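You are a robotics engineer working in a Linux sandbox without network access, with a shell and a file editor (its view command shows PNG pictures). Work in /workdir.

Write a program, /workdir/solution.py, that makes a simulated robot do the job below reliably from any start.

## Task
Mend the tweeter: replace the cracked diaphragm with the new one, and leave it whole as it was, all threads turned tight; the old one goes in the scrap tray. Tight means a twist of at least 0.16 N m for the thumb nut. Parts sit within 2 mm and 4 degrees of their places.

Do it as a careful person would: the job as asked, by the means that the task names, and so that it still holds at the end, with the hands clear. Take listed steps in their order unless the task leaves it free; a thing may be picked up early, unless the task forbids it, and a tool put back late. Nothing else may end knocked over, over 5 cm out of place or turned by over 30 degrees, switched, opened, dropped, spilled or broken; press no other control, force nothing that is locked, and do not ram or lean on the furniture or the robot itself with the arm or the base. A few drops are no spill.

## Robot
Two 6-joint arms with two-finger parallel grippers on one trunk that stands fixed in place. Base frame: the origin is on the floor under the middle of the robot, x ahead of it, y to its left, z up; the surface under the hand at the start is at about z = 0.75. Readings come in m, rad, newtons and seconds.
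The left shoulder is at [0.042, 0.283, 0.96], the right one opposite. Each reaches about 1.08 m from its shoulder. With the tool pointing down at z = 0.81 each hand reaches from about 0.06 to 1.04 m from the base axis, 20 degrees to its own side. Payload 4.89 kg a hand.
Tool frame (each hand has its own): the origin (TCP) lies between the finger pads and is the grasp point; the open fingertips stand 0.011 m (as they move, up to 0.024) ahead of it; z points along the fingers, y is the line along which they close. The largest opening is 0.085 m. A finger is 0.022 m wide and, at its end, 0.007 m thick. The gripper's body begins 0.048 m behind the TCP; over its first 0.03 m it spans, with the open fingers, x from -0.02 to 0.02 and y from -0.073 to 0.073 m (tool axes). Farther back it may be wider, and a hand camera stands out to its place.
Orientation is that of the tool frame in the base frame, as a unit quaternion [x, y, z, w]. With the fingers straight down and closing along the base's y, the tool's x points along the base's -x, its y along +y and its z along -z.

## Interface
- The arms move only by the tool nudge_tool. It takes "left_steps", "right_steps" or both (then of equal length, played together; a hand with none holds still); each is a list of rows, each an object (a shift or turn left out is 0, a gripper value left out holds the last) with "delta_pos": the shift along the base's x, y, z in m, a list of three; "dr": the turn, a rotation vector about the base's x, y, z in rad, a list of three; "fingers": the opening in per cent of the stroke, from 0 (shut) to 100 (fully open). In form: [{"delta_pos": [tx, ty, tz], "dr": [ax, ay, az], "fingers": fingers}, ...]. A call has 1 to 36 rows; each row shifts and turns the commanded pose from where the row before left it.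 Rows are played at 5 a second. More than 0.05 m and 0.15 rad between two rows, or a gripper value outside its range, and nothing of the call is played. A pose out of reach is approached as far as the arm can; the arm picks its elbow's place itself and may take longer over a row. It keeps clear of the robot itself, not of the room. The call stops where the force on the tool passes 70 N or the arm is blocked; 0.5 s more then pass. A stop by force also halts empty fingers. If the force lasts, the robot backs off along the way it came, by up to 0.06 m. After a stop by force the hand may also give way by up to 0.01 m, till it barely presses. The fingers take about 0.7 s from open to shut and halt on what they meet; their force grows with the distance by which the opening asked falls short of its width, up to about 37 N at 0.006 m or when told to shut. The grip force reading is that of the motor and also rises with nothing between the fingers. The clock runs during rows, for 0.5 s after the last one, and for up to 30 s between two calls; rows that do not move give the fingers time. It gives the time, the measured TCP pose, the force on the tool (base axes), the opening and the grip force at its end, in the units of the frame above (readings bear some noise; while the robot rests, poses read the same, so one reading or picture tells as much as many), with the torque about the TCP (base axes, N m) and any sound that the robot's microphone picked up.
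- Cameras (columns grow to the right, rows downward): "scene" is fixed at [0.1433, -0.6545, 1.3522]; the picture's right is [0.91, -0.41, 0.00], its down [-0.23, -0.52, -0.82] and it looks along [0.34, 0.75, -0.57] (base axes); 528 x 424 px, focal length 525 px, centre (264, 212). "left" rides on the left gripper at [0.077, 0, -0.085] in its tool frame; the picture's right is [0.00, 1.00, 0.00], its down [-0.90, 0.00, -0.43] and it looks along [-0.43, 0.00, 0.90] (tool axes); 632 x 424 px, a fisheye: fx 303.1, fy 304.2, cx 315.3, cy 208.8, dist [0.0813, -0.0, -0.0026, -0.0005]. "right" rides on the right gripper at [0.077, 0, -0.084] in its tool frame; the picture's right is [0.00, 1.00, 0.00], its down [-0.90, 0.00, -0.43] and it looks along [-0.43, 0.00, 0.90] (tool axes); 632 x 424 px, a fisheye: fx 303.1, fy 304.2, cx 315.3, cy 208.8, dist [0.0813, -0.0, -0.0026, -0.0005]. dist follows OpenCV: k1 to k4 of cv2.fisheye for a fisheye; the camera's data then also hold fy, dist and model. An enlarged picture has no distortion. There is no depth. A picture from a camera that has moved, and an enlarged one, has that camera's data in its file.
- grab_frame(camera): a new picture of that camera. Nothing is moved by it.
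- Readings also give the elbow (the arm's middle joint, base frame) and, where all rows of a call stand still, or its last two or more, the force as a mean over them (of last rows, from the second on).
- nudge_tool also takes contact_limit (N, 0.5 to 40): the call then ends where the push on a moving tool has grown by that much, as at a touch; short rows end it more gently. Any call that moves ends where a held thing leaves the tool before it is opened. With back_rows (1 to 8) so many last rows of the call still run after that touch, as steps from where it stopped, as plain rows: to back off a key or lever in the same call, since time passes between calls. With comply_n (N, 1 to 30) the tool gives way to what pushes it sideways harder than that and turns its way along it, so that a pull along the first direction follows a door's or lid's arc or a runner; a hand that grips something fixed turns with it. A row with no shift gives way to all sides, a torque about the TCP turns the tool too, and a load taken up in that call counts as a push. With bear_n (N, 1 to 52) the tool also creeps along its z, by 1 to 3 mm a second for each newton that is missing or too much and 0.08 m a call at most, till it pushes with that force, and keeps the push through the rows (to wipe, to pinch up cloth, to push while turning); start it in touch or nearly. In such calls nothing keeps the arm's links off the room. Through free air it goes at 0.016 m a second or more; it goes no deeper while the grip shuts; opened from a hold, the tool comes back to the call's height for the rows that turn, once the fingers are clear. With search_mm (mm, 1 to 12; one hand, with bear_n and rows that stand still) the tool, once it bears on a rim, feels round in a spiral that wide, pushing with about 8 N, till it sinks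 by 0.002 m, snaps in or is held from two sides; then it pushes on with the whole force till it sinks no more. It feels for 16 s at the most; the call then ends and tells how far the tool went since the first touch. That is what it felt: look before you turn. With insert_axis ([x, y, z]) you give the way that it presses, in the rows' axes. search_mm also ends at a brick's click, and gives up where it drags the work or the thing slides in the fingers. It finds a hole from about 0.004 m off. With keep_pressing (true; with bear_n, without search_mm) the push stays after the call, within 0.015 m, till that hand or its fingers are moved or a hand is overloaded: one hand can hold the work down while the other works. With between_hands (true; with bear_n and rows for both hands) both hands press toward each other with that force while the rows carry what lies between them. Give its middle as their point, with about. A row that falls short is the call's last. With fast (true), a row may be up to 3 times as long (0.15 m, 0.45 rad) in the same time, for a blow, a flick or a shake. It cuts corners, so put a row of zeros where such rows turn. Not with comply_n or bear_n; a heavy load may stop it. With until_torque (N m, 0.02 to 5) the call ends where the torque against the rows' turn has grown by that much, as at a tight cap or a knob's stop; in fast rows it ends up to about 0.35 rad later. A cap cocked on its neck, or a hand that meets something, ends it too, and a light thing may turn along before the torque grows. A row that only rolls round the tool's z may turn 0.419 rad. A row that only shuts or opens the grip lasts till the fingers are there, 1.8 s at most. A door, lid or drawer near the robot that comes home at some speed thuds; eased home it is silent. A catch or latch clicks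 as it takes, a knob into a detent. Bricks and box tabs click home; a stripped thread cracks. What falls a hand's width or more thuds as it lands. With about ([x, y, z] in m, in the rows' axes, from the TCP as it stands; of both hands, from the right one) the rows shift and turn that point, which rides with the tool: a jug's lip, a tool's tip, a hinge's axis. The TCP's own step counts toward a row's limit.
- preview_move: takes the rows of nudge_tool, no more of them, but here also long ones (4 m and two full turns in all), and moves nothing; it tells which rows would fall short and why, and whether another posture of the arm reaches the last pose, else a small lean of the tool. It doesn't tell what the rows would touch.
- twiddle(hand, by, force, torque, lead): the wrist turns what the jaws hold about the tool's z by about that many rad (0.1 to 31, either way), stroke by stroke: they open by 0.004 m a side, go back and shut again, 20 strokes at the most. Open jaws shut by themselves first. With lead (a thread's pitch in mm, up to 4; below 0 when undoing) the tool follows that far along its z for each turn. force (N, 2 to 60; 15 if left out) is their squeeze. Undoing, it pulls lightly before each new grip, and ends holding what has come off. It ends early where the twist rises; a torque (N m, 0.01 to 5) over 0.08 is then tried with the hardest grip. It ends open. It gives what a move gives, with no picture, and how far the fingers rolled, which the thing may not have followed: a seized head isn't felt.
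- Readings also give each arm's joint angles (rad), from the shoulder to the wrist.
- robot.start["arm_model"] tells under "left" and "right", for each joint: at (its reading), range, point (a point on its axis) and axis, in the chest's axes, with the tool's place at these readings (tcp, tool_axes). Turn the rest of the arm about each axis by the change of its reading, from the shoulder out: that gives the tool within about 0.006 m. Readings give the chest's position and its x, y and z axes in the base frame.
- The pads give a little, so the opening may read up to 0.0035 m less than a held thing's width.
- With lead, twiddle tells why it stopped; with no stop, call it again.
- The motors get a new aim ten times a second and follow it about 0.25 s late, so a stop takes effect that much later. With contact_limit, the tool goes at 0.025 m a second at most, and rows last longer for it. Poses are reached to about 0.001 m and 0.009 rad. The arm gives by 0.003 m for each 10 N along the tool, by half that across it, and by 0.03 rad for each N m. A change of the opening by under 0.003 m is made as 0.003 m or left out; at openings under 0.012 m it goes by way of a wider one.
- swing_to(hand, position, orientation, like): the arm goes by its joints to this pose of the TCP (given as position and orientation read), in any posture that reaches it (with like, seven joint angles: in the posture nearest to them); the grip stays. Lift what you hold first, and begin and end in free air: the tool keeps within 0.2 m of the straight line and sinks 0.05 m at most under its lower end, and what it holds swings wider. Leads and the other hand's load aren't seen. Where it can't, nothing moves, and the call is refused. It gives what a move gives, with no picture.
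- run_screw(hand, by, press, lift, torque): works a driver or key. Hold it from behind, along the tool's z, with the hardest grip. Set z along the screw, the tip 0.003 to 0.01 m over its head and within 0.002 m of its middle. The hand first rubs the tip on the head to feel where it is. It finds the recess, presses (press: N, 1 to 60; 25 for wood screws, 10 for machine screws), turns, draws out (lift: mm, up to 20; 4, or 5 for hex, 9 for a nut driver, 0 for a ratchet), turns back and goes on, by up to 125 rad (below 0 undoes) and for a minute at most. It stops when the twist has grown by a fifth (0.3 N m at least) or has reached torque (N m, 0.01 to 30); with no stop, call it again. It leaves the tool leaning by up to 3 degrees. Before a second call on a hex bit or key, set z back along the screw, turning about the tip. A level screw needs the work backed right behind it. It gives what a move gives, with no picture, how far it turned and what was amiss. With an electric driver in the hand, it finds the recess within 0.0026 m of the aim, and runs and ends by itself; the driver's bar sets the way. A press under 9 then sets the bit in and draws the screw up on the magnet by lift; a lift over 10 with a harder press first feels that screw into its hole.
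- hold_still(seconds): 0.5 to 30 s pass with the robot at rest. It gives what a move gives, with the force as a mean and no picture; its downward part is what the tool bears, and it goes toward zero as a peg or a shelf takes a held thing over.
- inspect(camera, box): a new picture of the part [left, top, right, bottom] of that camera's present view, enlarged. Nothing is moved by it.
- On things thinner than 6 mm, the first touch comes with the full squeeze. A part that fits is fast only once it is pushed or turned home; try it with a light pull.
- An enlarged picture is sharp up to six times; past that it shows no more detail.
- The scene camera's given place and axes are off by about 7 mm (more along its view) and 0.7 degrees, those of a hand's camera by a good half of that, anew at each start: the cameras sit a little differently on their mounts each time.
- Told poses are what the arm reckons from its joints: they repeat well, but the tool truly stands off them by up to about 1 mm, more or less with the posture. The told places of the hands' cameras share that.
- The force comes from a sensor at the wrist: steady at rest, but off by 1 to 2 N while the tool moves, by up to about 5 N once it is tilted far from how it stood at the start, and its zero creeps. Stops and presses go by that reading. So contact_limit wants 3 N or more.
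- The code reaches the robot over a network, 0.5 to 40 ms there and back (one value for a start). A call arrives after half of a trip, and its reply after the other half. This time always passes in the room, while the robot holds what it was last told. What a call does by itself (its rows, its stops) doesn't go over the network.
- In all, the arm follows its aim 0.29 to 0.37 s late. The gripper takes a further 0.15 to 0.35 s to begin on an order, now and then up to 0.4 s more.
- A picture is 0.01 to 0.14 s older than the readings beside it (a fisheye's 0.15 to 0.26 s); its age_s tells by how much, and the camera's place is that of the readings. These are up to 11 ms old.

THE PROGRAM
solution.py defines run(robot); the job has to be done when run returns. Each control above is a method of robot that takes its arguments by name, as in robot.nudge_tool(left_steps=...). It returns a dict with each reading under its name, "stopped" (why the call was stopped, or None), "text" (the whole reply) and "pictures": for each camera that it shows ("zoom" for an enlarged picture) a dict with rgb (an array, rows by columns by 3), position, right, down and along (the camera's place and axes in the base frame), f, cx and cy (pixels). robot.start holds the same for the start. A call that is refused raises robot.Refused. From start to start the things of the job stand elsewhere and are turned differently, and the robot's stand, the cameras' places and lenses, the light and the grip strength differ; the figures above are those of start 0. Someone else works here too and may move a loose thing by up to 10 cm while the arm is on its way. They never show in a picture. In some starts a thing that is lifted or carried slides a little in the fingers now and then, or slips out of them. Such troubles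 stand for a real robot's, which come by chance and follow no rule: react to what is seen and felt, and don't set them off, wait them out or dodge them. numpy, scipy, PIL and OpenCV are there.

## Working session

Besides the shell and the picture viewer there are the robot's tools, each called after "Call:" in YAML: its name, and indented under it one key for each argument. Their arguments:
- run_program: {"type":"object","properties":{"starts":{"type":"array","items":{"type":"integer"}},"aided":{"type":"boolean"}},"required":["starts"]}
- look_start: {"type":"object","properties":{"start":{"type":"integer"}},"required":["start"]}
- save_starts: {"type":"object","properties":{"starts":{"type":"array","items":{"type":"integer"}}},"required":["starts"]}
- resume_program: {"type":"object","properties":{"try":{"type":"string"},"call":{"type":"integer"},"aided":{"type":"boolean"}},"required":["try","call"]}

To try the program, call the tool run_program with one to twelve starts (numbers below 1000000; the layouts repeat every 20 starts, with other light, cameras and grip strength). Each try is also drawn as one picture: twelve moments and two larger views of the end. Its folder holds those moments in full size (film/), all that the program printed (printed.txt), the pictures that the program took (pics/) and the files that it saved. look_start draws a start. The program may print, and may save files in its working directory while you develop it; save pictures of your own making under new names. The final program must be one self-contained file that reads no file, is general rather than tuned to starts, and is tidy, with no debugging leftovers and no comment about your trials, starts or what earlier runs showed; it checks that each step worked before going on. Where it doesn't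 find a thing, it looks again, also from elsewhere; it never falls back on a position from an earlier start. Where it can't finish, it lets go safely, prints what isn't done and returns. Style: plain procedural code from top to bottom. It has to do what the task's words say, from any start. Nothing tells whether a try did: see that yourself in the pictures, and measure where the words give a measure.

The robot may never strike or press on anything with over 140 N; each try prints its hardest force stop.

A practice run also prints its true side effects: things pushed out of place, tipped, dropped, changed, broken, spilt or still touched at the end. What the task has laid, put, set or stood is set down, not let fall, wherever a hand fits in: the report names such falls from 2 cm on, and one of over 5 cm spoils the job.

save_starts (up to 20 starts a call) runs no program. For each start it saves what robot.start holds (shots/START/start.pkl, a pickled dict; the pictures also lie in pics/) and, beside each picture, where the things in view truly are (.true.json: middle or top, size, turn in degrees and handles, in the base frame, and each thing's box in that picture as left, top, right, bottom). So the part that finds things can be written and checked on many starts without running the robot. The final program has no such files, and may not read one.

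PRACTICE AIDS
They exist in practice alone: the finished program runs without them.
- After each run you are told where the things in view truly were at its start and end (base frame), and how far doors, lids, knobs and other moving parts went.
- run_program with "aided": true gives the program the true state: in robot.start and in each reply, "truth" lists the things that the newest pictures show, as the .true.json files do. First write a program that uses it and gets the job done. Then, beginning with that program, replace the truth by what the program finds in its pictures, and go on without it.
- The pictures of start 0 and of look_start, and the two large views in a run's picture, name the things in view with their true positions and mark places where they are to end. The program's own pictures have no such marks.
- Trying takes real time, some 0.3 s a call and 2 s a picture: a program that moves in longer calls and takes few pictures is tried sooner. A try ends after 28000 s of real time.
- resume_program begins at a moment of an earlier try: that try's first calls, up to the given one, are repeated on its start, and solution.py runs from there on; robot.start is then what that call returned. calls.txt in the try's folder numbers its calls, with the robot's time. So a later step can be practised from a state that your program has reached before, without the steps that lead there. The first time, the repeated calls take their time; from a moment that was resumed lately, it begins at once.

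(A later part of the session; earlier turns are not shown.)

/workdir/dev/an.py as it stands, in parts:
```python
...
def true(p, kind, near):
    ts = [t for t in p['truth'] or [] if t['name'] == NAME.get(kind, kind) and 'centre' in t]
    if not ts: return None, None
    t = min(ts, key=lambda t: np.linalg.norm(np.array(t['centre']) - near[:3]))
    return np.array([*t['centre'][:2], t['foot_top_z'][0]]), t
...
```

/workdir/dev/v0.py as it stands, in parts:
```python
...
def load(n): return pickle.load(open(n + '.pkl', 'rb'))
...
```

Call:
run_program:
  starts: [26]
  aided: true

```text
start 26: the program ran to its end; ended at 9 s after 347 calls; force stops 0; side effects: none; picture: runs/018_start26/film.png
truly, at the start (base frame, m): new diaphragm middle [0.387, 0.052, 0.768], turned -90.0 degrees; tweeter cover middle [0.342, 0.18, 0.822], turned -90.0 degrees; thumb nut middle [0.379, 0.18, 0.846], turned -90.0 degrees; thumb nut middle [0.324, 0.212, 0.846], turned -90.0 degrees; thumb nut middle [0.324, 0.148, 0.846], turned -90.0 degrees; scrap tray top [0.327, -0.065, 0.764], turned -90.0 degrees; paper roll middle [0.525, 0.355, 0.778], turned 180.0 degrees; tweeter leaflet middle [0.551, 0.088, 0.881], turned -90.0 degrees; staple strip middle [0.53, 0.44, 0.755], turned -90.0 degrees; pencil middle [0.59, 0.525, 0.753], turned -90.0 degrees; pencil middle [0.59, 0.549, 0.753], turned -90.0 degrees; pencil middle [0.59, 0.573, 0.753], turned -90.0 degrees; pencil middle [0.59, 0.597, 0.753], turned -90.0 degrees; heavy stapler lever middle [0.787, 0.385, 0.954], turned to -0.0 degrees (shut 0.0, open 32.0); label cassette middle [0.57, 0.67, 0.774], turned -90.0 degrees; tweeter magnet middle [0.342, 0.18, 0.804], turned -90.0 degrees
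truly, at the end (base frame, m): new diaphragm middle [0.387, 0.052, 0.768], turned -90.0 degrees; tweeter cover middle [0.342, 0.18, 0.822], turned -90.0 degrees; thumb nut middle [0.379, 0.18, 0.846], turned -90.0 degrees; thumb nut middle [0.324, 0.212, 0.846], turned -90.0 degrees; thumb nut middle [0.324, 0.148, 0.846], turned -90.0 degrees; scrap tray top [0.327, -0.065, 0.764], turned -90.0 degrees; tweeter magnet middle [0.342, 0.18, 0.804], turned -90.0 degrees; repair work board middle [0.342, 0.18, 0.758], turned -90.0 degrees; paper roll middle [0.525, 0.355, 0.778], turned 180.0 degrees; staple strip middle [0.53, 0.44, 0.755], turned -90.0 degrees; tweeter leaflet middle [0.551, 0.088, 0.881], turned -90.0 degrees; pencil middle [0.59, 0.525, 0.753], turned -90.0 degrees; pencil middle [0.59, 0.549, 0.753], turned -90.0 degrees; parcel middle [0.542, 0.87, 0.785], turned -90.0 degrees; pencil middle [0.59, 0.573, 0.753], turned -90.0 degrees; scrap tray middle [0.327, -0.065, 0.772], turned -90.0 degrees
truly, parts that move: heavy stapler lever turns from 0 (shut) to 32 (open) degrees: -0 at the start, -0 to -0 on the way, -0 at the end; hole punch lever turns from 0 (shut) to 34 (open) degrees: -0 at the start, -0 to -0 on the way, -0 at the end
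 turned by [-0.017, 0.262, 0.0] rad about the base axes)", '.': "{'stopped': None, 'text': 'every row is in reach', 'every row is in reach': '', 'truth': [{'name': 'new diaphragm', 'centre': [0.387, 0.052, 0.768], 'size': [0.05, 0.05, 0.017], 'yaw': -90.0, 'tilt': 0, 'foot_top_z': [0.76, 0.777]}, {'name': 'tweeter cover', 'centre': [0.342, 0.18, 0.822], 'size': [0.1, 0.1, 0.049], 'yaw': -90.0, 'tilt': 0, 'foot_top_z': [0.798, 0.847]}, {'name': 'thumb nut', 'centre': [0.379, 0.18, 0.846], 'size': [0.023, 0.023, 0.021], 'yaw': -90.0, 'tilt': 0, 'foot_top_z': [0.836, 0.857]}, {'name': 'thumb nut', 'centre': [0.324, 0.212, 0.846], 'size': [0.023, 0.023, 0.021], 'yaw': -90.0, 'tilt': 0, 'foot_top_z': [0.836, 0.857]}, {'name': 'thumb nut', 'centre': [0.324, 0.148, 0.846], 'size': [0.023, 0.023, 0.021], 'yaw': -90.0, 'tilt': 0, 'foot_top_z': [0.836, 0.857]}, {'name': 'scrap tray', 'top': [0.327, -0.065, 0.764], 'size': [0.104, 0.104], 'yaw': -90.0}, {'name': 'tweeter magnet', 'centre': [0.342, 0.18, 0.804], 'size': [0.104, 0.104, 0.088], 'yaw': -90.0, 'tilt': 0, 'foot_top_z': [0.76, 0.848]}, {'name': 'repair work board', 'centre': [0.342, 0.18, 0.758], 'size': [0.64, 0.21, 0.016], 'yaw': -90.0, 'tilt': 0, 'foot_top_z': [0.75, 0.766]}, {'name': 'tweeter leaflet', 'centre': [0.551, 0.088, 0.881], 'size': [0.38, 0.157, 0.261], 'yaw': -90.0, 'tilt': 0, 'foot_top_z': [0.75, 1.011]}, {'name': 'scrap tray', 'centre': [0.327, -0.065, 0.772], 'size': [0.11, 0.11, 0.024], 'yaw': -90.0, 'tilt': 0, 'foot_top_z': [0.76, 0.784]}, {'name': 'paper roll', 'centre': [0.525, 0.355, 0.778], 'size': [0.052, 0.052, 0.057], 'yaw': 180.0, 'tilt': 0, 'foot_top_z': [0.75, 0.807]}, {'name': 'parcel', 'centre': [0.542, 0.87, 0.785], 'size': [0.15, 0.11, 0.07], 'yaw': -90.0, 'tilt': 0, 'foot_top_z': [0.75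, 0.82]}, {'name': 'staple strip', 'centre': [0.53, 0.44, 0.755], 'size': [0.013, 0.06, 0.011], 'yaw': -90.0, 'tilt': 0, 'foot_top_z': [0.75, 0.761]}, {'name': 'label cassette', 'centre': [0.57, 0.67, 0.774], 'size': [0.086, 0.072, 0.048], 'yaw': -90.0, 'tilt': 0, 'foot_top_z': [0.75, 0.798]}], 'pictures': {}}", 'A': 'row 1, 2 (row 1: the arm would meet the other arm; short by 0.281 m and 0.925 rad; no clear posture reaches the last pose from here)', 'X': 'row 1, 2 (row 1: joint 3 at its end (1 is at the shoulder); short by 0.241 m and 0.733 rad; no clear posture reaches the last pose from here)'}
[0.199, -0.1732, 1.277] [0.3388, 0.3081, 0.9618] [1.031, 0.73, 0.0, 1.03, 1.758, 1.571, 1.033]
```

```bash
cd /workdir && head -23 runs/018_start26/printed.txt | cut -c1-120; grep -o "'B': .\{0,260\}" runs/018_start26/printed.txt
```

```text
[0.045, 0.3421, 1.3771] [0.1518, -0.298, 1.3568] [0.2996, 0.7804, 1.1097] [0.876, 0.367, 0.0, 1.475, 1.841, 1.571, 0.878
yaw 0
0.22 BB.........AAAAAAAA
0.25 BB.........AAAAAAAA
0.28 B...........AAAAAAA
0.31 ............AAAAAAA
0.4 ...............XXXX
0.54 .............XXXXXX
yaw 1.5
0.22 BBBBBBBBBBBAAAAAAAA
0.25 BB.........AAAAAAAA
0.28 B...........AAAAAAA
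0.31 ............AAAAAAA
0.4 ...............XXXX
0.54 .............XXXXXX
yaw -1.5
0.22 BBBBBBBBBBAAAAAAAAA
0.25 BB........AAAAAAAAA
0.28 B..........AAAAAAAA
0.31 ............AAAAAAA
0.4 ...............XXXX
0.54 .............XXXXXX
{'B': "row 2 (row 2: the arm would meet the robot's body; short by 0.04 m and 0.0 rad; no clear posture reaches the last
'B': "row 2 (row 2: the arm would meet the robot's body; short by 0.04 m and 0.0 rad; no clear posture reaches the last pose from here; it does with the tool turned by [-0.017, 0.262, 0.0] rad about the base axes)", '.': "{'stopped': None, 'text': 'every row is in 
```

```bash
cd /workdir && grep -B4 -A3 "slipped" runs/013_start5/log.txt | cut -c1-420 | head -12; python3 - <<'E'
import json,glob
for n in range(20):
    t=json.load(open(f'/workdir/shots/{n}/pics/000_scene.true.json'))
    t=t if isinstance(t,list) else t.get('things',t)
    print(n,[x['centre'][:2] for x in t if x['name']=='new diaphragm'],end='; ')
E
```

```text
  reach_for/align        t=542.0 d=[ 0.  -0.4  0. ] w=[0. 0. 0.]   -> p=[0.4006 0.279  0.8238] q6=0.033 F=[-0.1, -1.0, -0.5] Tz=0.0 gap=0.0388 g=0.1  
  reach_for/align        t=542.8 d=[0.1 0.4 0. ] w=[0. 0. 0.]   -> p=[0.4007 0.2803 0.8238] q6=0.028 F=[-0.4, -1.3, -0.6] Tz=0.0 gap=0.0388 g=0.1  
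  fetch/squeeze          t=544.2 d=[0. 0. 0.] w=[0 0 0] [23.6]  -> p=[0.4005 0.2802 0.8238] q6=0.028 F=[-0.4, -0.8, -0.3] Tz=-0.01 gap=0.028 g=24.8  
  insert/carry           t=546.0 d=[  0.    0.  107.4] w=[0. 0. 0.]   -> p=[0.4003 0.2799 0.931 ] q6=0.033 F=[-0.1, -1.5, -0.8] Tz=0.0 gap=0.0212 g=0.1 STOP stopped in row 5 (left hand): the held thing left the tool; the commanded pose is now the measured one 
TROUBLE in put_on/insert/carry it slipped out of the fingers
  recover                t=546.7 d=[0. 0. 0.] w=[0 0 0] [27.2]  -> p=[0.4005 0.2799 0.9308] q6=0.033 F=[-0.7, -0.9, -0.8] Tz=-0.01 gap=0.0276 g=0.2  
== put_on ['cover'] t 546.7
  find_magnet/look_from_above t=548.1 d=[  -7.  -150.6    0. ] w=[ 0.     0.    -0.016]   -> p=[0.3933 0.129  0.931 ] q6=0.408 F=[-0.6, -0.8, -1.1] Tz=-0.01 gap=0.0276 g=0.0  
0 [[0.487, -0.098]]; 1 [[0.387, -0.048]]; 2 [[0.437, -0.048]]; 3 [[0.487, 0.052]]; 4 [[0.487, 0.052]]; 5 [[0.437, 0.002]]; 6 [[0.387, 0.052]]; 7 [[0.387, 0.002]]; 8 [[0.387, 0.002]]; 9 [[0.387, 0.002]]; 10 [[0.387, 0.002]]; 11 [[0.387, 0.002]]; 12 [[0.387, -0.098]]; 13 [[0.387, 0.002]]; 14 [[0.387, 0.002]]; 15 [[0.387, 0.052]]; 16 [[0.437, 0.102]]; 17 [[0.487, -0.048]]; 18 [[0.487, 0.102]]; 19 [[0.387, -0.048]]; 
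```

```bash
cd /workdir; cat dev/mkd.sh; wc -l dev/s.py; sed -n 1,460p dev/s.py
```

```text
#!/bin/bash
cat /workdir/dev/s.py /workdir/dev/dbg.py "$@" > /workdir/solution.py
875 dev/s.py
"""Mend the tweeter: swap its cracked diaphragm for the new one and close it up tight.

The left hand does the work and its camera does the looking. Lengths are in metres and
angles in radians. A pose is six numbers in the base frame: the middle of a part's
underside, and a rotation vector. `job` holds what has been read and found so far.
"""
from itertools import combinations
from types import SimpleNamespace

import cv2
import numpy as np
from scipy.optimize import least_squares
from scipy.spatial.transform import Rotation

DOWN = Rotation.from_quat([0, 1, 0, 0])
UP = np.array([0.0, 0.0, 1.0])
MIDDLE = np.zeros(3)
X, Y, Z, ROLL, PITCH, YAW = np.eye(6)
FULL_OPENING = 0.085
FINGER_REACH = 0.0241
WRIST = 2.85
ZOOM_BOX = [165, 70, 465, 370]
VANTAGES = [(0.40, 0.10), (0.40, -0.12), (0.40, 0.34), (0.55, 0.10), (0.28, 0.10)]

# Heights over the mat.
SURVEY = 0.35
HOVER = 0.16
CLEAR = 0.108
STUD_TOP = 0.088
KNOB_TOP = 0.087
THREAD_START = 0.0825
TRAY_RIM = 0.024
TRAY_FLOOR = 0.004

STUDS = [0.037 * np.array([np.cos(a), np.sin(a), 0]) for a in np.radians([0, 120, 240])]
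TWEETER_RADIUS = 0.06
LEAD = 0.001 / (2 * np.pi)
TIGHT = 0.25
TRIES = 6

# width: between the fingers; grasp: the TCP's height over the part's underside; seat: the
# underside's height in the tweeter; miss: how much higher it stops if it misses its seat.
SIZES = {
    "nut": dict(radius=0.0115, width=0.022, grasp=0.0365, seat=0.076, miss=0.0055),
    "cover": dict(radius=0.05, width=0.0276, grasp=0.0635, seat=0.038, miss=0.0175),
    "pad": dict(radius=0.021, width=0.042, grasp=0.028, seat=0.058, miss=0.004),
    "ring": dict(radius=0.025, width=0.05, grasp=0.024, seat=0.048, miss=0.004),
    "cracked diaphragm": dict(radius=0.025, width=0.05, grasp=0.023, seat=0.038, miss=0.005),
    "new diaphragm": dict(radius=0.025, width=0.05, grasp=0.023, seat=0.038, miss=0.005),
}

# The circles that show on each thing: radius, height, the arc in view (degrees from the
# side that faces the camera), centre, and the colour that lies inside it.
ALL, NEAR, FAR = (0, 180), (0, 90), (90, 180)
ANY, ORANGE, BRASS = (0.0, 0.0, 0.0), (1.0, -0.3, -0.7), (1.0, 0.3, -1.3)
RIMS = {
    "nut": [(0.0114, 0.021, ALL, MIDDLE, ANY), (0.0033, 0.021, ALL, MIDDLE, ANY)],
    "held nut": [(0.0112, 0.021, (110, 180), MIDDLE, BRASS), (0.0032, 0.021, ALL, MIDDLE, ANY),
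                 (0.00705, 0.0, (0, 48), MIDDLE, BRASS)],
    "cover": [(0.0495, 0.038, ALL, MIDDLE, ANY)] + [(0.0037, 0.038, ALL, at, ANY) for at in STUDS],
    "pad": [(0.0207, 0.0127, FAR, MIDDLE, ANY), (0.0209, 0.0005, NEAR, MIDDLE, ANY)],
    "seated pad": [(0.0207, 0.0125, FAR, MIDDLE, ANY), (0.0207, 0.004, NEAR, MIDDLE, ANY)],
    "ring": [(0.0249, 0.014, FAR, MIDDLE, ANY), (0.0214, 0.014, NEAR, MIDDLE, ANY),
             (0.025, 0.0, NEAR, MIDDLE, ANY)],
    "cracked diaphragm": [(0.0237, 0.0107, ALL, MIDDLE, ORANGE)],
    "new diaphragm": [(0.0237, 0.0107, ALL, MIDDLE, ORANGE)],
    "magnet": [(0.0502, 0.038, ALL, MIDDLE, ANY)],
    "stud": [(0.0027, STUD_TOP, FAR, MIDDLE, ANY)],
}
# Upright cylinders: radius, lower and upper height, centre.
POSTS = {
    "magnet": [(0.003, 0.042, 0.087, at) for at in STUDS],
    "stud": [(0.0031, 0.077, 0.087, MIDDLE)],
}
# Circles of known colour: radius, height, range of hue, range of saturation.
COLOURS = {
    "nut": [(0.0075, 0.021, (20, 70), (0.3, 1))],
    "held nut": [(0.0075, 0.021, (20, 70), (0.3, 1))],
    "cover": [(0.024, 0.038, (-180, 180), (0, 0.45))],
    "pad": [(0.012, 0.013, (25, 90), (0.1, 0.65))],
    "seated pad": [(0.012, 0.013, (25, 90), (0.1, 0.65))],
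    "ring": [(0.0232, 0.014, (-25, 14), (0.45, 1))],
    "cracked diaphragm": [(0.0225, 0.0107, (0, 40), (0.45, 1)), (0.007, 0.016, (10, 55), (0.42, 1))],
    "new diaphragm": [(0.0225, 0.0107, (0, 40), (0.45, 1)), (0.007, 0.016, (-180, 180), (0, 0.38))],
    "magnet": [(0.045, 0.038, (-180, 180), (0, 0.35))],
    "stud": [],
}


class Trouble(Exception):
    """A step did not work."""


# ---------------------------------------------------------------- pictures

def camera(picture, mount):
    """The camera's place and axes, corrected by the error of its mount."""
    axes = np.array([picture["right"], picture["down"], picture["along"]]).T
    return picture["position"] + axes @ mount[:3], axes @ Rotation.from_rotvec(mount[3:]).as_matrix()


def project(picture, mount, points):
    eye, axes = camera(picture, mount)
    x, y, z = np.moveaxis((points - eye) @ axes, -1, 0)
    if picture.get("model") == "fisheye":
        off_axis = np.hypot(x, y) + 1e-9
        angle = np.minimum(np.arctan2(off_axis, z), 1.5)
        scale = angle * np.polyval([*picture["dist"][::-1], 1], angle ** 2) / off_axis
    else:
        scale = 1 / np.maximum(z, 1e-3)
    return np.stack([picture["cx"] + picture["f"] * scale * x,
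                     picture["cy"] + picture.get("fy", picture["f"]) * scale * y], -1)


def sample(picture, pixels):
    pixels = pixels.astype(np.float32)
    return cv2.remap(picture["rgb"].astype(np.float32), pixels[..., 0], pixels[..., 1], cv2.INTER_LINEAR)


def plan_view(picture, mount, centre, cells, cell):
    """The level plane through centre as seen from straight above, and each cell's place."""
    steps = np.arange(-cells, cells + 1) * cell
    points = centre + np.stack(np.meshgrid(steps, steps, [0.0], indexing="ij"), -1)[:, :, 0]
    return sample(picture, project(picture, mount, points)), points


def hue_and_saturation(rgb):
    hsv = cv2.cvtColor(rgb.astype(np.float32) / 255, cv2.COLOR_RGB2HSV)
    return (hsv[..., 0] + 180) % 360 - 180, hsv[..., 1]


def green(view):
    hue, saturation = hue_and_saturation(cv2.GaussianBlur(view, (0, 0), 1))
    return cv2.morphologyEx(((hue > 65) & (saturation > 0.1)).astype(np.uint8), cv2.MORPH_CLOSE, np.ones((3, 3)))


def red(view):
    hue, saturation = hue_and_saturation(view)
    return ((hue > -25) & (hue < 14) & (saturation > 0.4)).astype(np.uint8)


def patches(mask, points):
    """The outlines of a mask's solid patches, in the base's x and y."""
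    mask = cv2.morphologyEx(mask, cv2.MORPH_OPEN, np.ones((7, 7)))
    contours = cv2.findContours(mask, cv2.RETR_EXTERNAL, cv2.CHAIN_APPROX_NONE)[0]
    return [points[contour[:, 0, 1], contour[:, 0, 0], :2].astype(np.float32) for contour in contours]


def placed(pose, points):
    return pose[:3] + points @ Rotation.from_rotvec(pose[3:]).as_matrix().T


def apart(a, b):
    return np.linalg.norm(np.subtract(a[:2], b[:2]))


def spokes(count):
    angles = np.linspace(0, 2 * np.pi, count, endpoint=False)
    return np.stack([np.cos(angles), np.sin(angles), 0 * angles], -1)


def circle_scores(picture, mount, centre, span, radius, cell):
    """For each point within span of centre: how well a level circle round it follows edges."""
    margin = int(radius / cell) + 3
    view, points = plan_view(picture, mount, centre, int(span / cell) + margin, cell)
    dx, dy = np.gradient(cv2.GaussianBlur(np.sqrt(view + 4), (0, 0), 0.8), axis=(0, 1))
    contrast = (dx * dx + dy * dy).sum(axis=2) + 0.03
    i, j = np.mgrid[-margin:margin + 1, -margin:margin + 1]
    circle = np.maximum(0, 1 - np.abs(np.hypot(i, j) - radius / cell) / 1.5)
    circle = circle / circle.sum() * np.exp(2j * np.arctan2(j, i))
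    scores = (cv2.filter2D((dx * dx - dy * dy).sum(axis=2) / contrast, -1, circle.real.copy())
              + cv2.filter2D(2 * (dx * dy).sum(axis=2) / contrast, -1, circle.imag.copy()))
    return scores[margin:-margin, margin:-margin], points[margin:-margin, margin:-margin]


def colours(picture, mount, kind, pose):
    seen = []
    for radius, height, _, _ in COLOURS[kind]:
        rgb = sample(picture, project(picture, mount, placed(pose, radius * spokes(36) + height * UP))[None])
        seen.append([value.item() for value in hue_and_saturation(np.median(rgb, axis=1)[None])])
    return seen


def colours_match(picture, mount, kind, pose):
    return all(hues[0] <= hue <= hues[1] and saturations[0] <= saturation <= saturations[1]
               for (hue, saturation), (_, _, hues, saturations) in zip(colours(picture, mount, kind, pose), COLOURS[kind]))


def outline(kind, pose, eye):
    """Points on a thing's visible edges, in its own axes, with their directions and tints."""
    eye = Rotation.from_rotvec(pose[3:]).inv().apply(eye - pose[:3])
    points, tangents, tints = [], [], []
    for radius, height, arc, at, tint in RIMS[kind]:
        out = spokes(int(np.clip(radius * 5000, 24, 240)))
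        facing = np.degrees(np.arccos(np.clip((out @ (eye - at) - radius) / apart(eye, at), -1, 1)))
        out = out[(facing >= arc[0]) & (facing <= arc[1])]
        points += list(at + height * UP + radius * out)
        tangents += list(np.cross(UP, out))
        tints += [tint] * len(out)
    for radius, low, high, at in POSTS.get(kind, []):
        across = np.cross(UP, eye - at)
        for sign in (1, -1):
            for height in np.arange(low, high, 0.0012):
                points.append(at + height * UP + sign * radius * across / np.linalg.norm(across))
                tangents.append(sign * UP)
                tints.append(ANY)
    return np.array(points), np.array(tangents), np.array(tints)


def edges(picture, mount, kind, pose, reach):
    """Look across the expected outline for the edge nearby: points, pixels, normals, found."""
    eye = camera(picture, mount)[0]
    points, tangents, tints = outline(kind, pose, eye)
    pixels = project(picture, mount, placed(pose, points))
    along = project(picture, mount, placed(pose, points + 1e-4 * tangents)) - pixels
    normals = along[:, ::-1] * [-1, 1] / (np.linalg.norm(along, axis=1)[:, None] + 1e-12)
    scale = np.sqrt(np.maximum(0.0003 * picture["f"] / np.linalg.norm(pose[:3] - eye), 0.01))
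    scale = max(scale, scale ** 2)
    offsets = np.linspace(-reach, reach, 6 * reach + 1) * scale
    profiles = sample(picture, pixels[:, None] + normals[:, None] * offsets[None, :, None])
    slopes = -np.gradient(cv2.GaussianBlur(np.sqrt(profiles + 4), (0, 1), 1.5), axis=1)
    strength = np.where(tints.any(axis=1)[:, None], np.einsum("ijk,ik->ij", slopes, tints), np.linalg.norm(slopes, axis=2))
    best = strength.argmax(axis=1)
    seen = (best > 1) & (best < len(offsets) - 2) & (strength.max(axis=1) > 0.04)
    return points, pixels + normals * offsets[best][:, None], normals / scale, seen


def fit(pictures, mount, kind, pose, free):
    """Move the pose in the free directions onto the edges; gives the share that agree, too."""
    free = np.array(free)
    for reach in (8, 5, 4):
        marks = [edges(picture, mount, kind, pose, reach) for picture in pictures]
        if any(seen.sum() < 12 for _, _, _, seen in marks):
            return 0.0, pose

        def misfit(change):
            return np.concatenate([
                np.sum((project(picture, mount, placed(pose + change @ free, points)) - pixels) * normals, axis=1)[seen]
                for picture, (points, pixels, normals, seen) in zip(pictures, marks)])

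        result = least_squares(misfit, np.zeros(len(free)), loss="cauchy", x_scale="jac", ftol=1e-4, max_nfev=15)
        pose = pose + result.x @ free
    return np.sum(np.abs(result.fun) < 1.3) / sum(len(seen) for _, _, _, seen in marks), pose


def hole_angle(picture, mount, pose):
    """The cover's turn, by its three holes: of the three answers, the one nearest the pose's."""
    radius, height = RIMS["cover"][1][:2]
    scores, _ = circle_scores(picture, mount, pose[:3] + height * UP, 0.04, radius, 0.0005)
    cells = np.round(np.linalg.norm(STUDS[0]) * spokes(360)[:, :2] / 0.0005).astype(int) + len(scores) // 2
    degrees = scores[cells[:, 0], cells[:, 1]].reshape(3, 120).sum(axis=0).argmax()
    return pose[5] + (np.radians(degrees) - pose[5] + np.pi / 3) % (2 * np.pi / 3) - np.pi / 3


def sightings(pictures, mount, kind, guess, span, free=()):
    """The qualities and poses of things of this kind within span of the guess, best first."""
    picture = pictures[0]
    radius, height = RIMS[kind][0][:2]
    cell = 0.001 if span > 0.03 else 0.0004
    scores, points = circle_scores(picture, mount, guess[:3] + height * UP, span, radius, cell)
    peaks = (scores == cv2.dilate(scores, np.ones((7, 7)))) & (scores > 0.15)
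    found = []
    for point in points[peaks][np.argsort(-scores[peaks])][:30]:
        pose = np.r_[point - height * UP, guess[3:]]
        if len(found) >= 6 or not colours_match(picture, mount, kind, pose):
            continue
        if kind == "cover":
            pose[5] = hole_angle(picture, mount, pose)
        turns = [YAW] if kind in ("cover", "magnet") else []
        quality, pose = fit(pictures, mount, kind, pose, [X, Y, *turns, *free])
        if quality > 0.42 and colours_match(picture, mount, kind, pose):
            found.append((quality, pose))
    found.sort(key=lambda sighting: -sighting[0])
    return [(quality, pose) for n, (quality, pose) in enumerate(found)
            if all(apart(pose, other) > radius for _, other in found[:n])]


# ---------------------------------------------------------------- the arm

def tcp(job, hand="left"):
    return np.array(job.now[hand + "_position"])


def attitude(job, hand="left"):
    return Rotation.from_quat(job.now[hand + "_orientation"])


def heading(job):
    x, y, _ = attitude(job).apply([0, 1, 0])
    return np.arctan2(-x, y)


def wrist(job):
    return job.now["left_joint angles"][6]


def upright(yaw=0.0):
    return Rotation.from_rotvec(yaw * UP) * DOWN


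def close_look(job):
    return job.robot.inspect(camera="left", box=ZOOM_BOX)["pictures"]["zoom"]


def wide_look(job):
    return job.robot.grab_frame(camera="left")["pictures"]["left"]


def play(job, rows, hand="left", **limits):
    """Play the rows, check that a carried part is still there, and tell what stopped them."""
    for first in range(0, len(rows), 36):
        job.now = job.robot.nudge_tool(**{hand + "_steps": rows[first:first + 36]}, **limits)
        if job.held and job.now["left_finger_gap"] < job.held.width - 0.0025:
            job.held.pose, job.held = np.r_[tcp(job)[:2], job.floor, 0, 0, 0], None
            raise Trouble("it slipped out of the fingers")
        if job.now["stopped"]:
            break
    return job.now["stopped"]


def shares(total, count):
    return np.diff(np.outer(np.linspace(0, 1, count + 1), total).round(4), axis=0).round(4).tolist()


def set_fingers(job, opening):
    play(job, [{"fingers": 100 * min(opening / FULL_OPENING, 1)}])


def shift(job, by, turn=(0, 0, 0), step=0.04, rest=0, hand="left", **limits):
    count = int(max(1, np.ceil(np.linalg.norm(by) / step), np.ceil(np.linalg.norm(turn) / 0.14)))
    rows = [{"delta_pos": a, "dr": b} for a, b in zip(shares(by, count), shares(turn, count))]
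    return play(job, rows + [{"delta_pos": [0, 0, 0]}] * rest, hand, **limits)


def move(job, to, facing, hand="left", **options):
    turn = (facing * attitude(job, hand).inv()).as_rotvec()
    if shift(job, to - tcp(job, hand), turn, hand=hand, **options):
        raise Trouble("the arm was stopped on its way")


def feel_to(job, height, step, limit):
    """Go straight up or down to this height; tells whether a touch ended it."""
    return shift(job, (height - tcp(job)[2]) * UP, step=step, contact_limit=limit)


def rise(job, height=HOVER):
    if tcp(job)[2] < job.floor + height - 0.003:
        shift(job, (job.floor + height - tcp(job)[2]) * UP, step=0.025)


def roll(job, angle, step=0.41, **limits):
    return play(job, [{"dr": share} for share in shares(angle * UP, int(abs(angle) / step) + 1)], **limits)


def travel(job, point, height, yaw=0.0, rest=2):
    """Go up, across and down, to stand upright over the point at this height over the mat."""
    rise(job, height)
    angle = (wrist(job) + yaw - heading(job) + np.pi) % (2 * np.pi) - np.pi - wrist(job)
    if abs(angle) > 0.1:
        roll(job, angle)
    if tcp(job)[2] > job.floor + height + 0.003:
        move(job, np.r_[point[:2], tcp(job)[2]], upright(yaw))
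    move(job, np.r_[point[:2], job.floor + height], upright(yaw), rest=rest)


def align(job, point, tolerance=0.0004):
    """Nudge the TCP over the point; the joints move in small steps, so it may take a few."""
    for attempt in range(7):
        error = np.r_[point[:2] - tcp(job)[:2], 0]
        if np.linalg.norm(error) < tolerance + 0.00005 * attempt:
            break
        shift(job, error * (1 if np.linalg.norm(error) > 0.0015 else 0.6))


def reachable(job, point):
    way = point - tcp(job)
    reply = job.robot.preview_move(left_steps=[{"delta_pos": [*way[:2].tolist(), 0]}, {"delta_pos": [0, 0, float(way[2])]}])
    return not reply.get("left hand would fall short", "").startswith("row")


def squeeze(job, part):
    set_fingers(job, part.width - 0.004)
    if abs(job.now["left_finger_gap"] - part.width) > 0.0025:
        release(job, part)
        raise Trouble("the fingers did not close on it")


def release(job, part):
    job.held = None
    set_fingers(job, part.width + 0.011)


# ---------------------------------------------------------------- finding things

def seat(job, part):
    return np.r_[placed(job.tweeter, part.at + part.seat * UP), job.tweeter[3:]]


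def on_tweeter(job, pose):
    return pose[2] > job.floor + 0.025 and apart(pose, job.tweeter) < TWEETER_RADIUS


def on_stud(job, pose):
    return on_tweeter(job, pose) and any(apart(pose, placed(job.tweeter, at)) < 0.005 for at in STUDS)


def nut_triangle(job, picture, span, free=()):
    """The tweeter's pose, if the picture shows three nuts spaced like its studs."""
    guess = np.r_[tcp(job)[:2], job.floor + SIZES["nut"]["seat"], 0, 0, 0]
    nuts = [pose[:2] for _, pose in sightings([picture], job.mount, "nut", guess, span, free)]
    for trio in combinations(nuts, 3):
        if all(abs(apart(a, b) - apart(*STUDS[:2])) < 0.006 for a, b in combinations(trio, 2)):
            centre = np.mean(trio, axis=0)
            return np.r_[centre, job.floor, 0, 0, np.angle(np.sum(((trio - centre) @ [1, 1j]) ** 3)) / 3]
    return None


def find_tweeter(job):
    for vantage in VANTAGES:
        travel(job, vantage, SURVEY)
        rough = nut_triangle(job, wide_look(job), 0.3)
        if rough is not None:
            travel(job, rough, HOVER)
            job.tweeter = nut_triangle(job, close_look(job), 0.07, [Z])
            if job.tweeter is not None:
                return
    raise Trouble("the tweeter was not found")


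def feel_height(job):
    """Touch the cover's knob with shut fingers: all heights are reckoned from it."""
    travel(job, job.tweeter, HOVER, rest=0)
    set_fingers(job, 0)
    expected = job.floor + KNOB_TOP + FINGER_REACH
    if not feel_to(job, expected + 0.012, 0.003, 4) and not feel_to(job, expected - 0.02, 0.001, 4):
        raise Trouble("the cover's knob was not felt")
    job.floor = job.tweeter[2] = tcp(job)[2] - FINGER_REACH - KNOB_TOP
    rise(job)
    set_fingers(job, FULL_OPENING)


def calibrate(job):
    """Find how the camera sits on its mount, from four views of the three nuts."""
    pictures = []
    for height, yaw in ((0.2, 0), (0.15, 1.57), (0.15, -1.57), (0.15, 0)):
        travel(job, job.tweeter, height, yaw)
        pictures.append(close_look(job))
    top = RIMS["nut"][0][1] * UP
    nuts = np.array(STUDS) + SIZES["nut"]["seat"] * UP
    for _ in range(2):
        marks = [(picture, nut + top, project(picture, job.mount, pose[:3] + top))
                 for picture in pictures for nut in nuts for _, pose in
                 sightings([picture], job.mount, "nut", np.r_[placed(job.tweeter, nut), 0, 0, 0], 0.02, [Z])[:1]]
        if len(marks) < 9:
            raise Trouble("the nuts were not seen well enough to calibrate the camera")

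        def misfit(unknowns):
            mount, tweeter = unknowns[:6], job.tweeter + unknowns[6:] @ [X, Y, YAW]
            errors = [project(picture, mount, placed(tweeter, point)) - pixel for picture, point, pixel in marks]
            return np.r_[np.ravel(errors), mount[:3] / 0.02, mount[3:] / 0.04]
```

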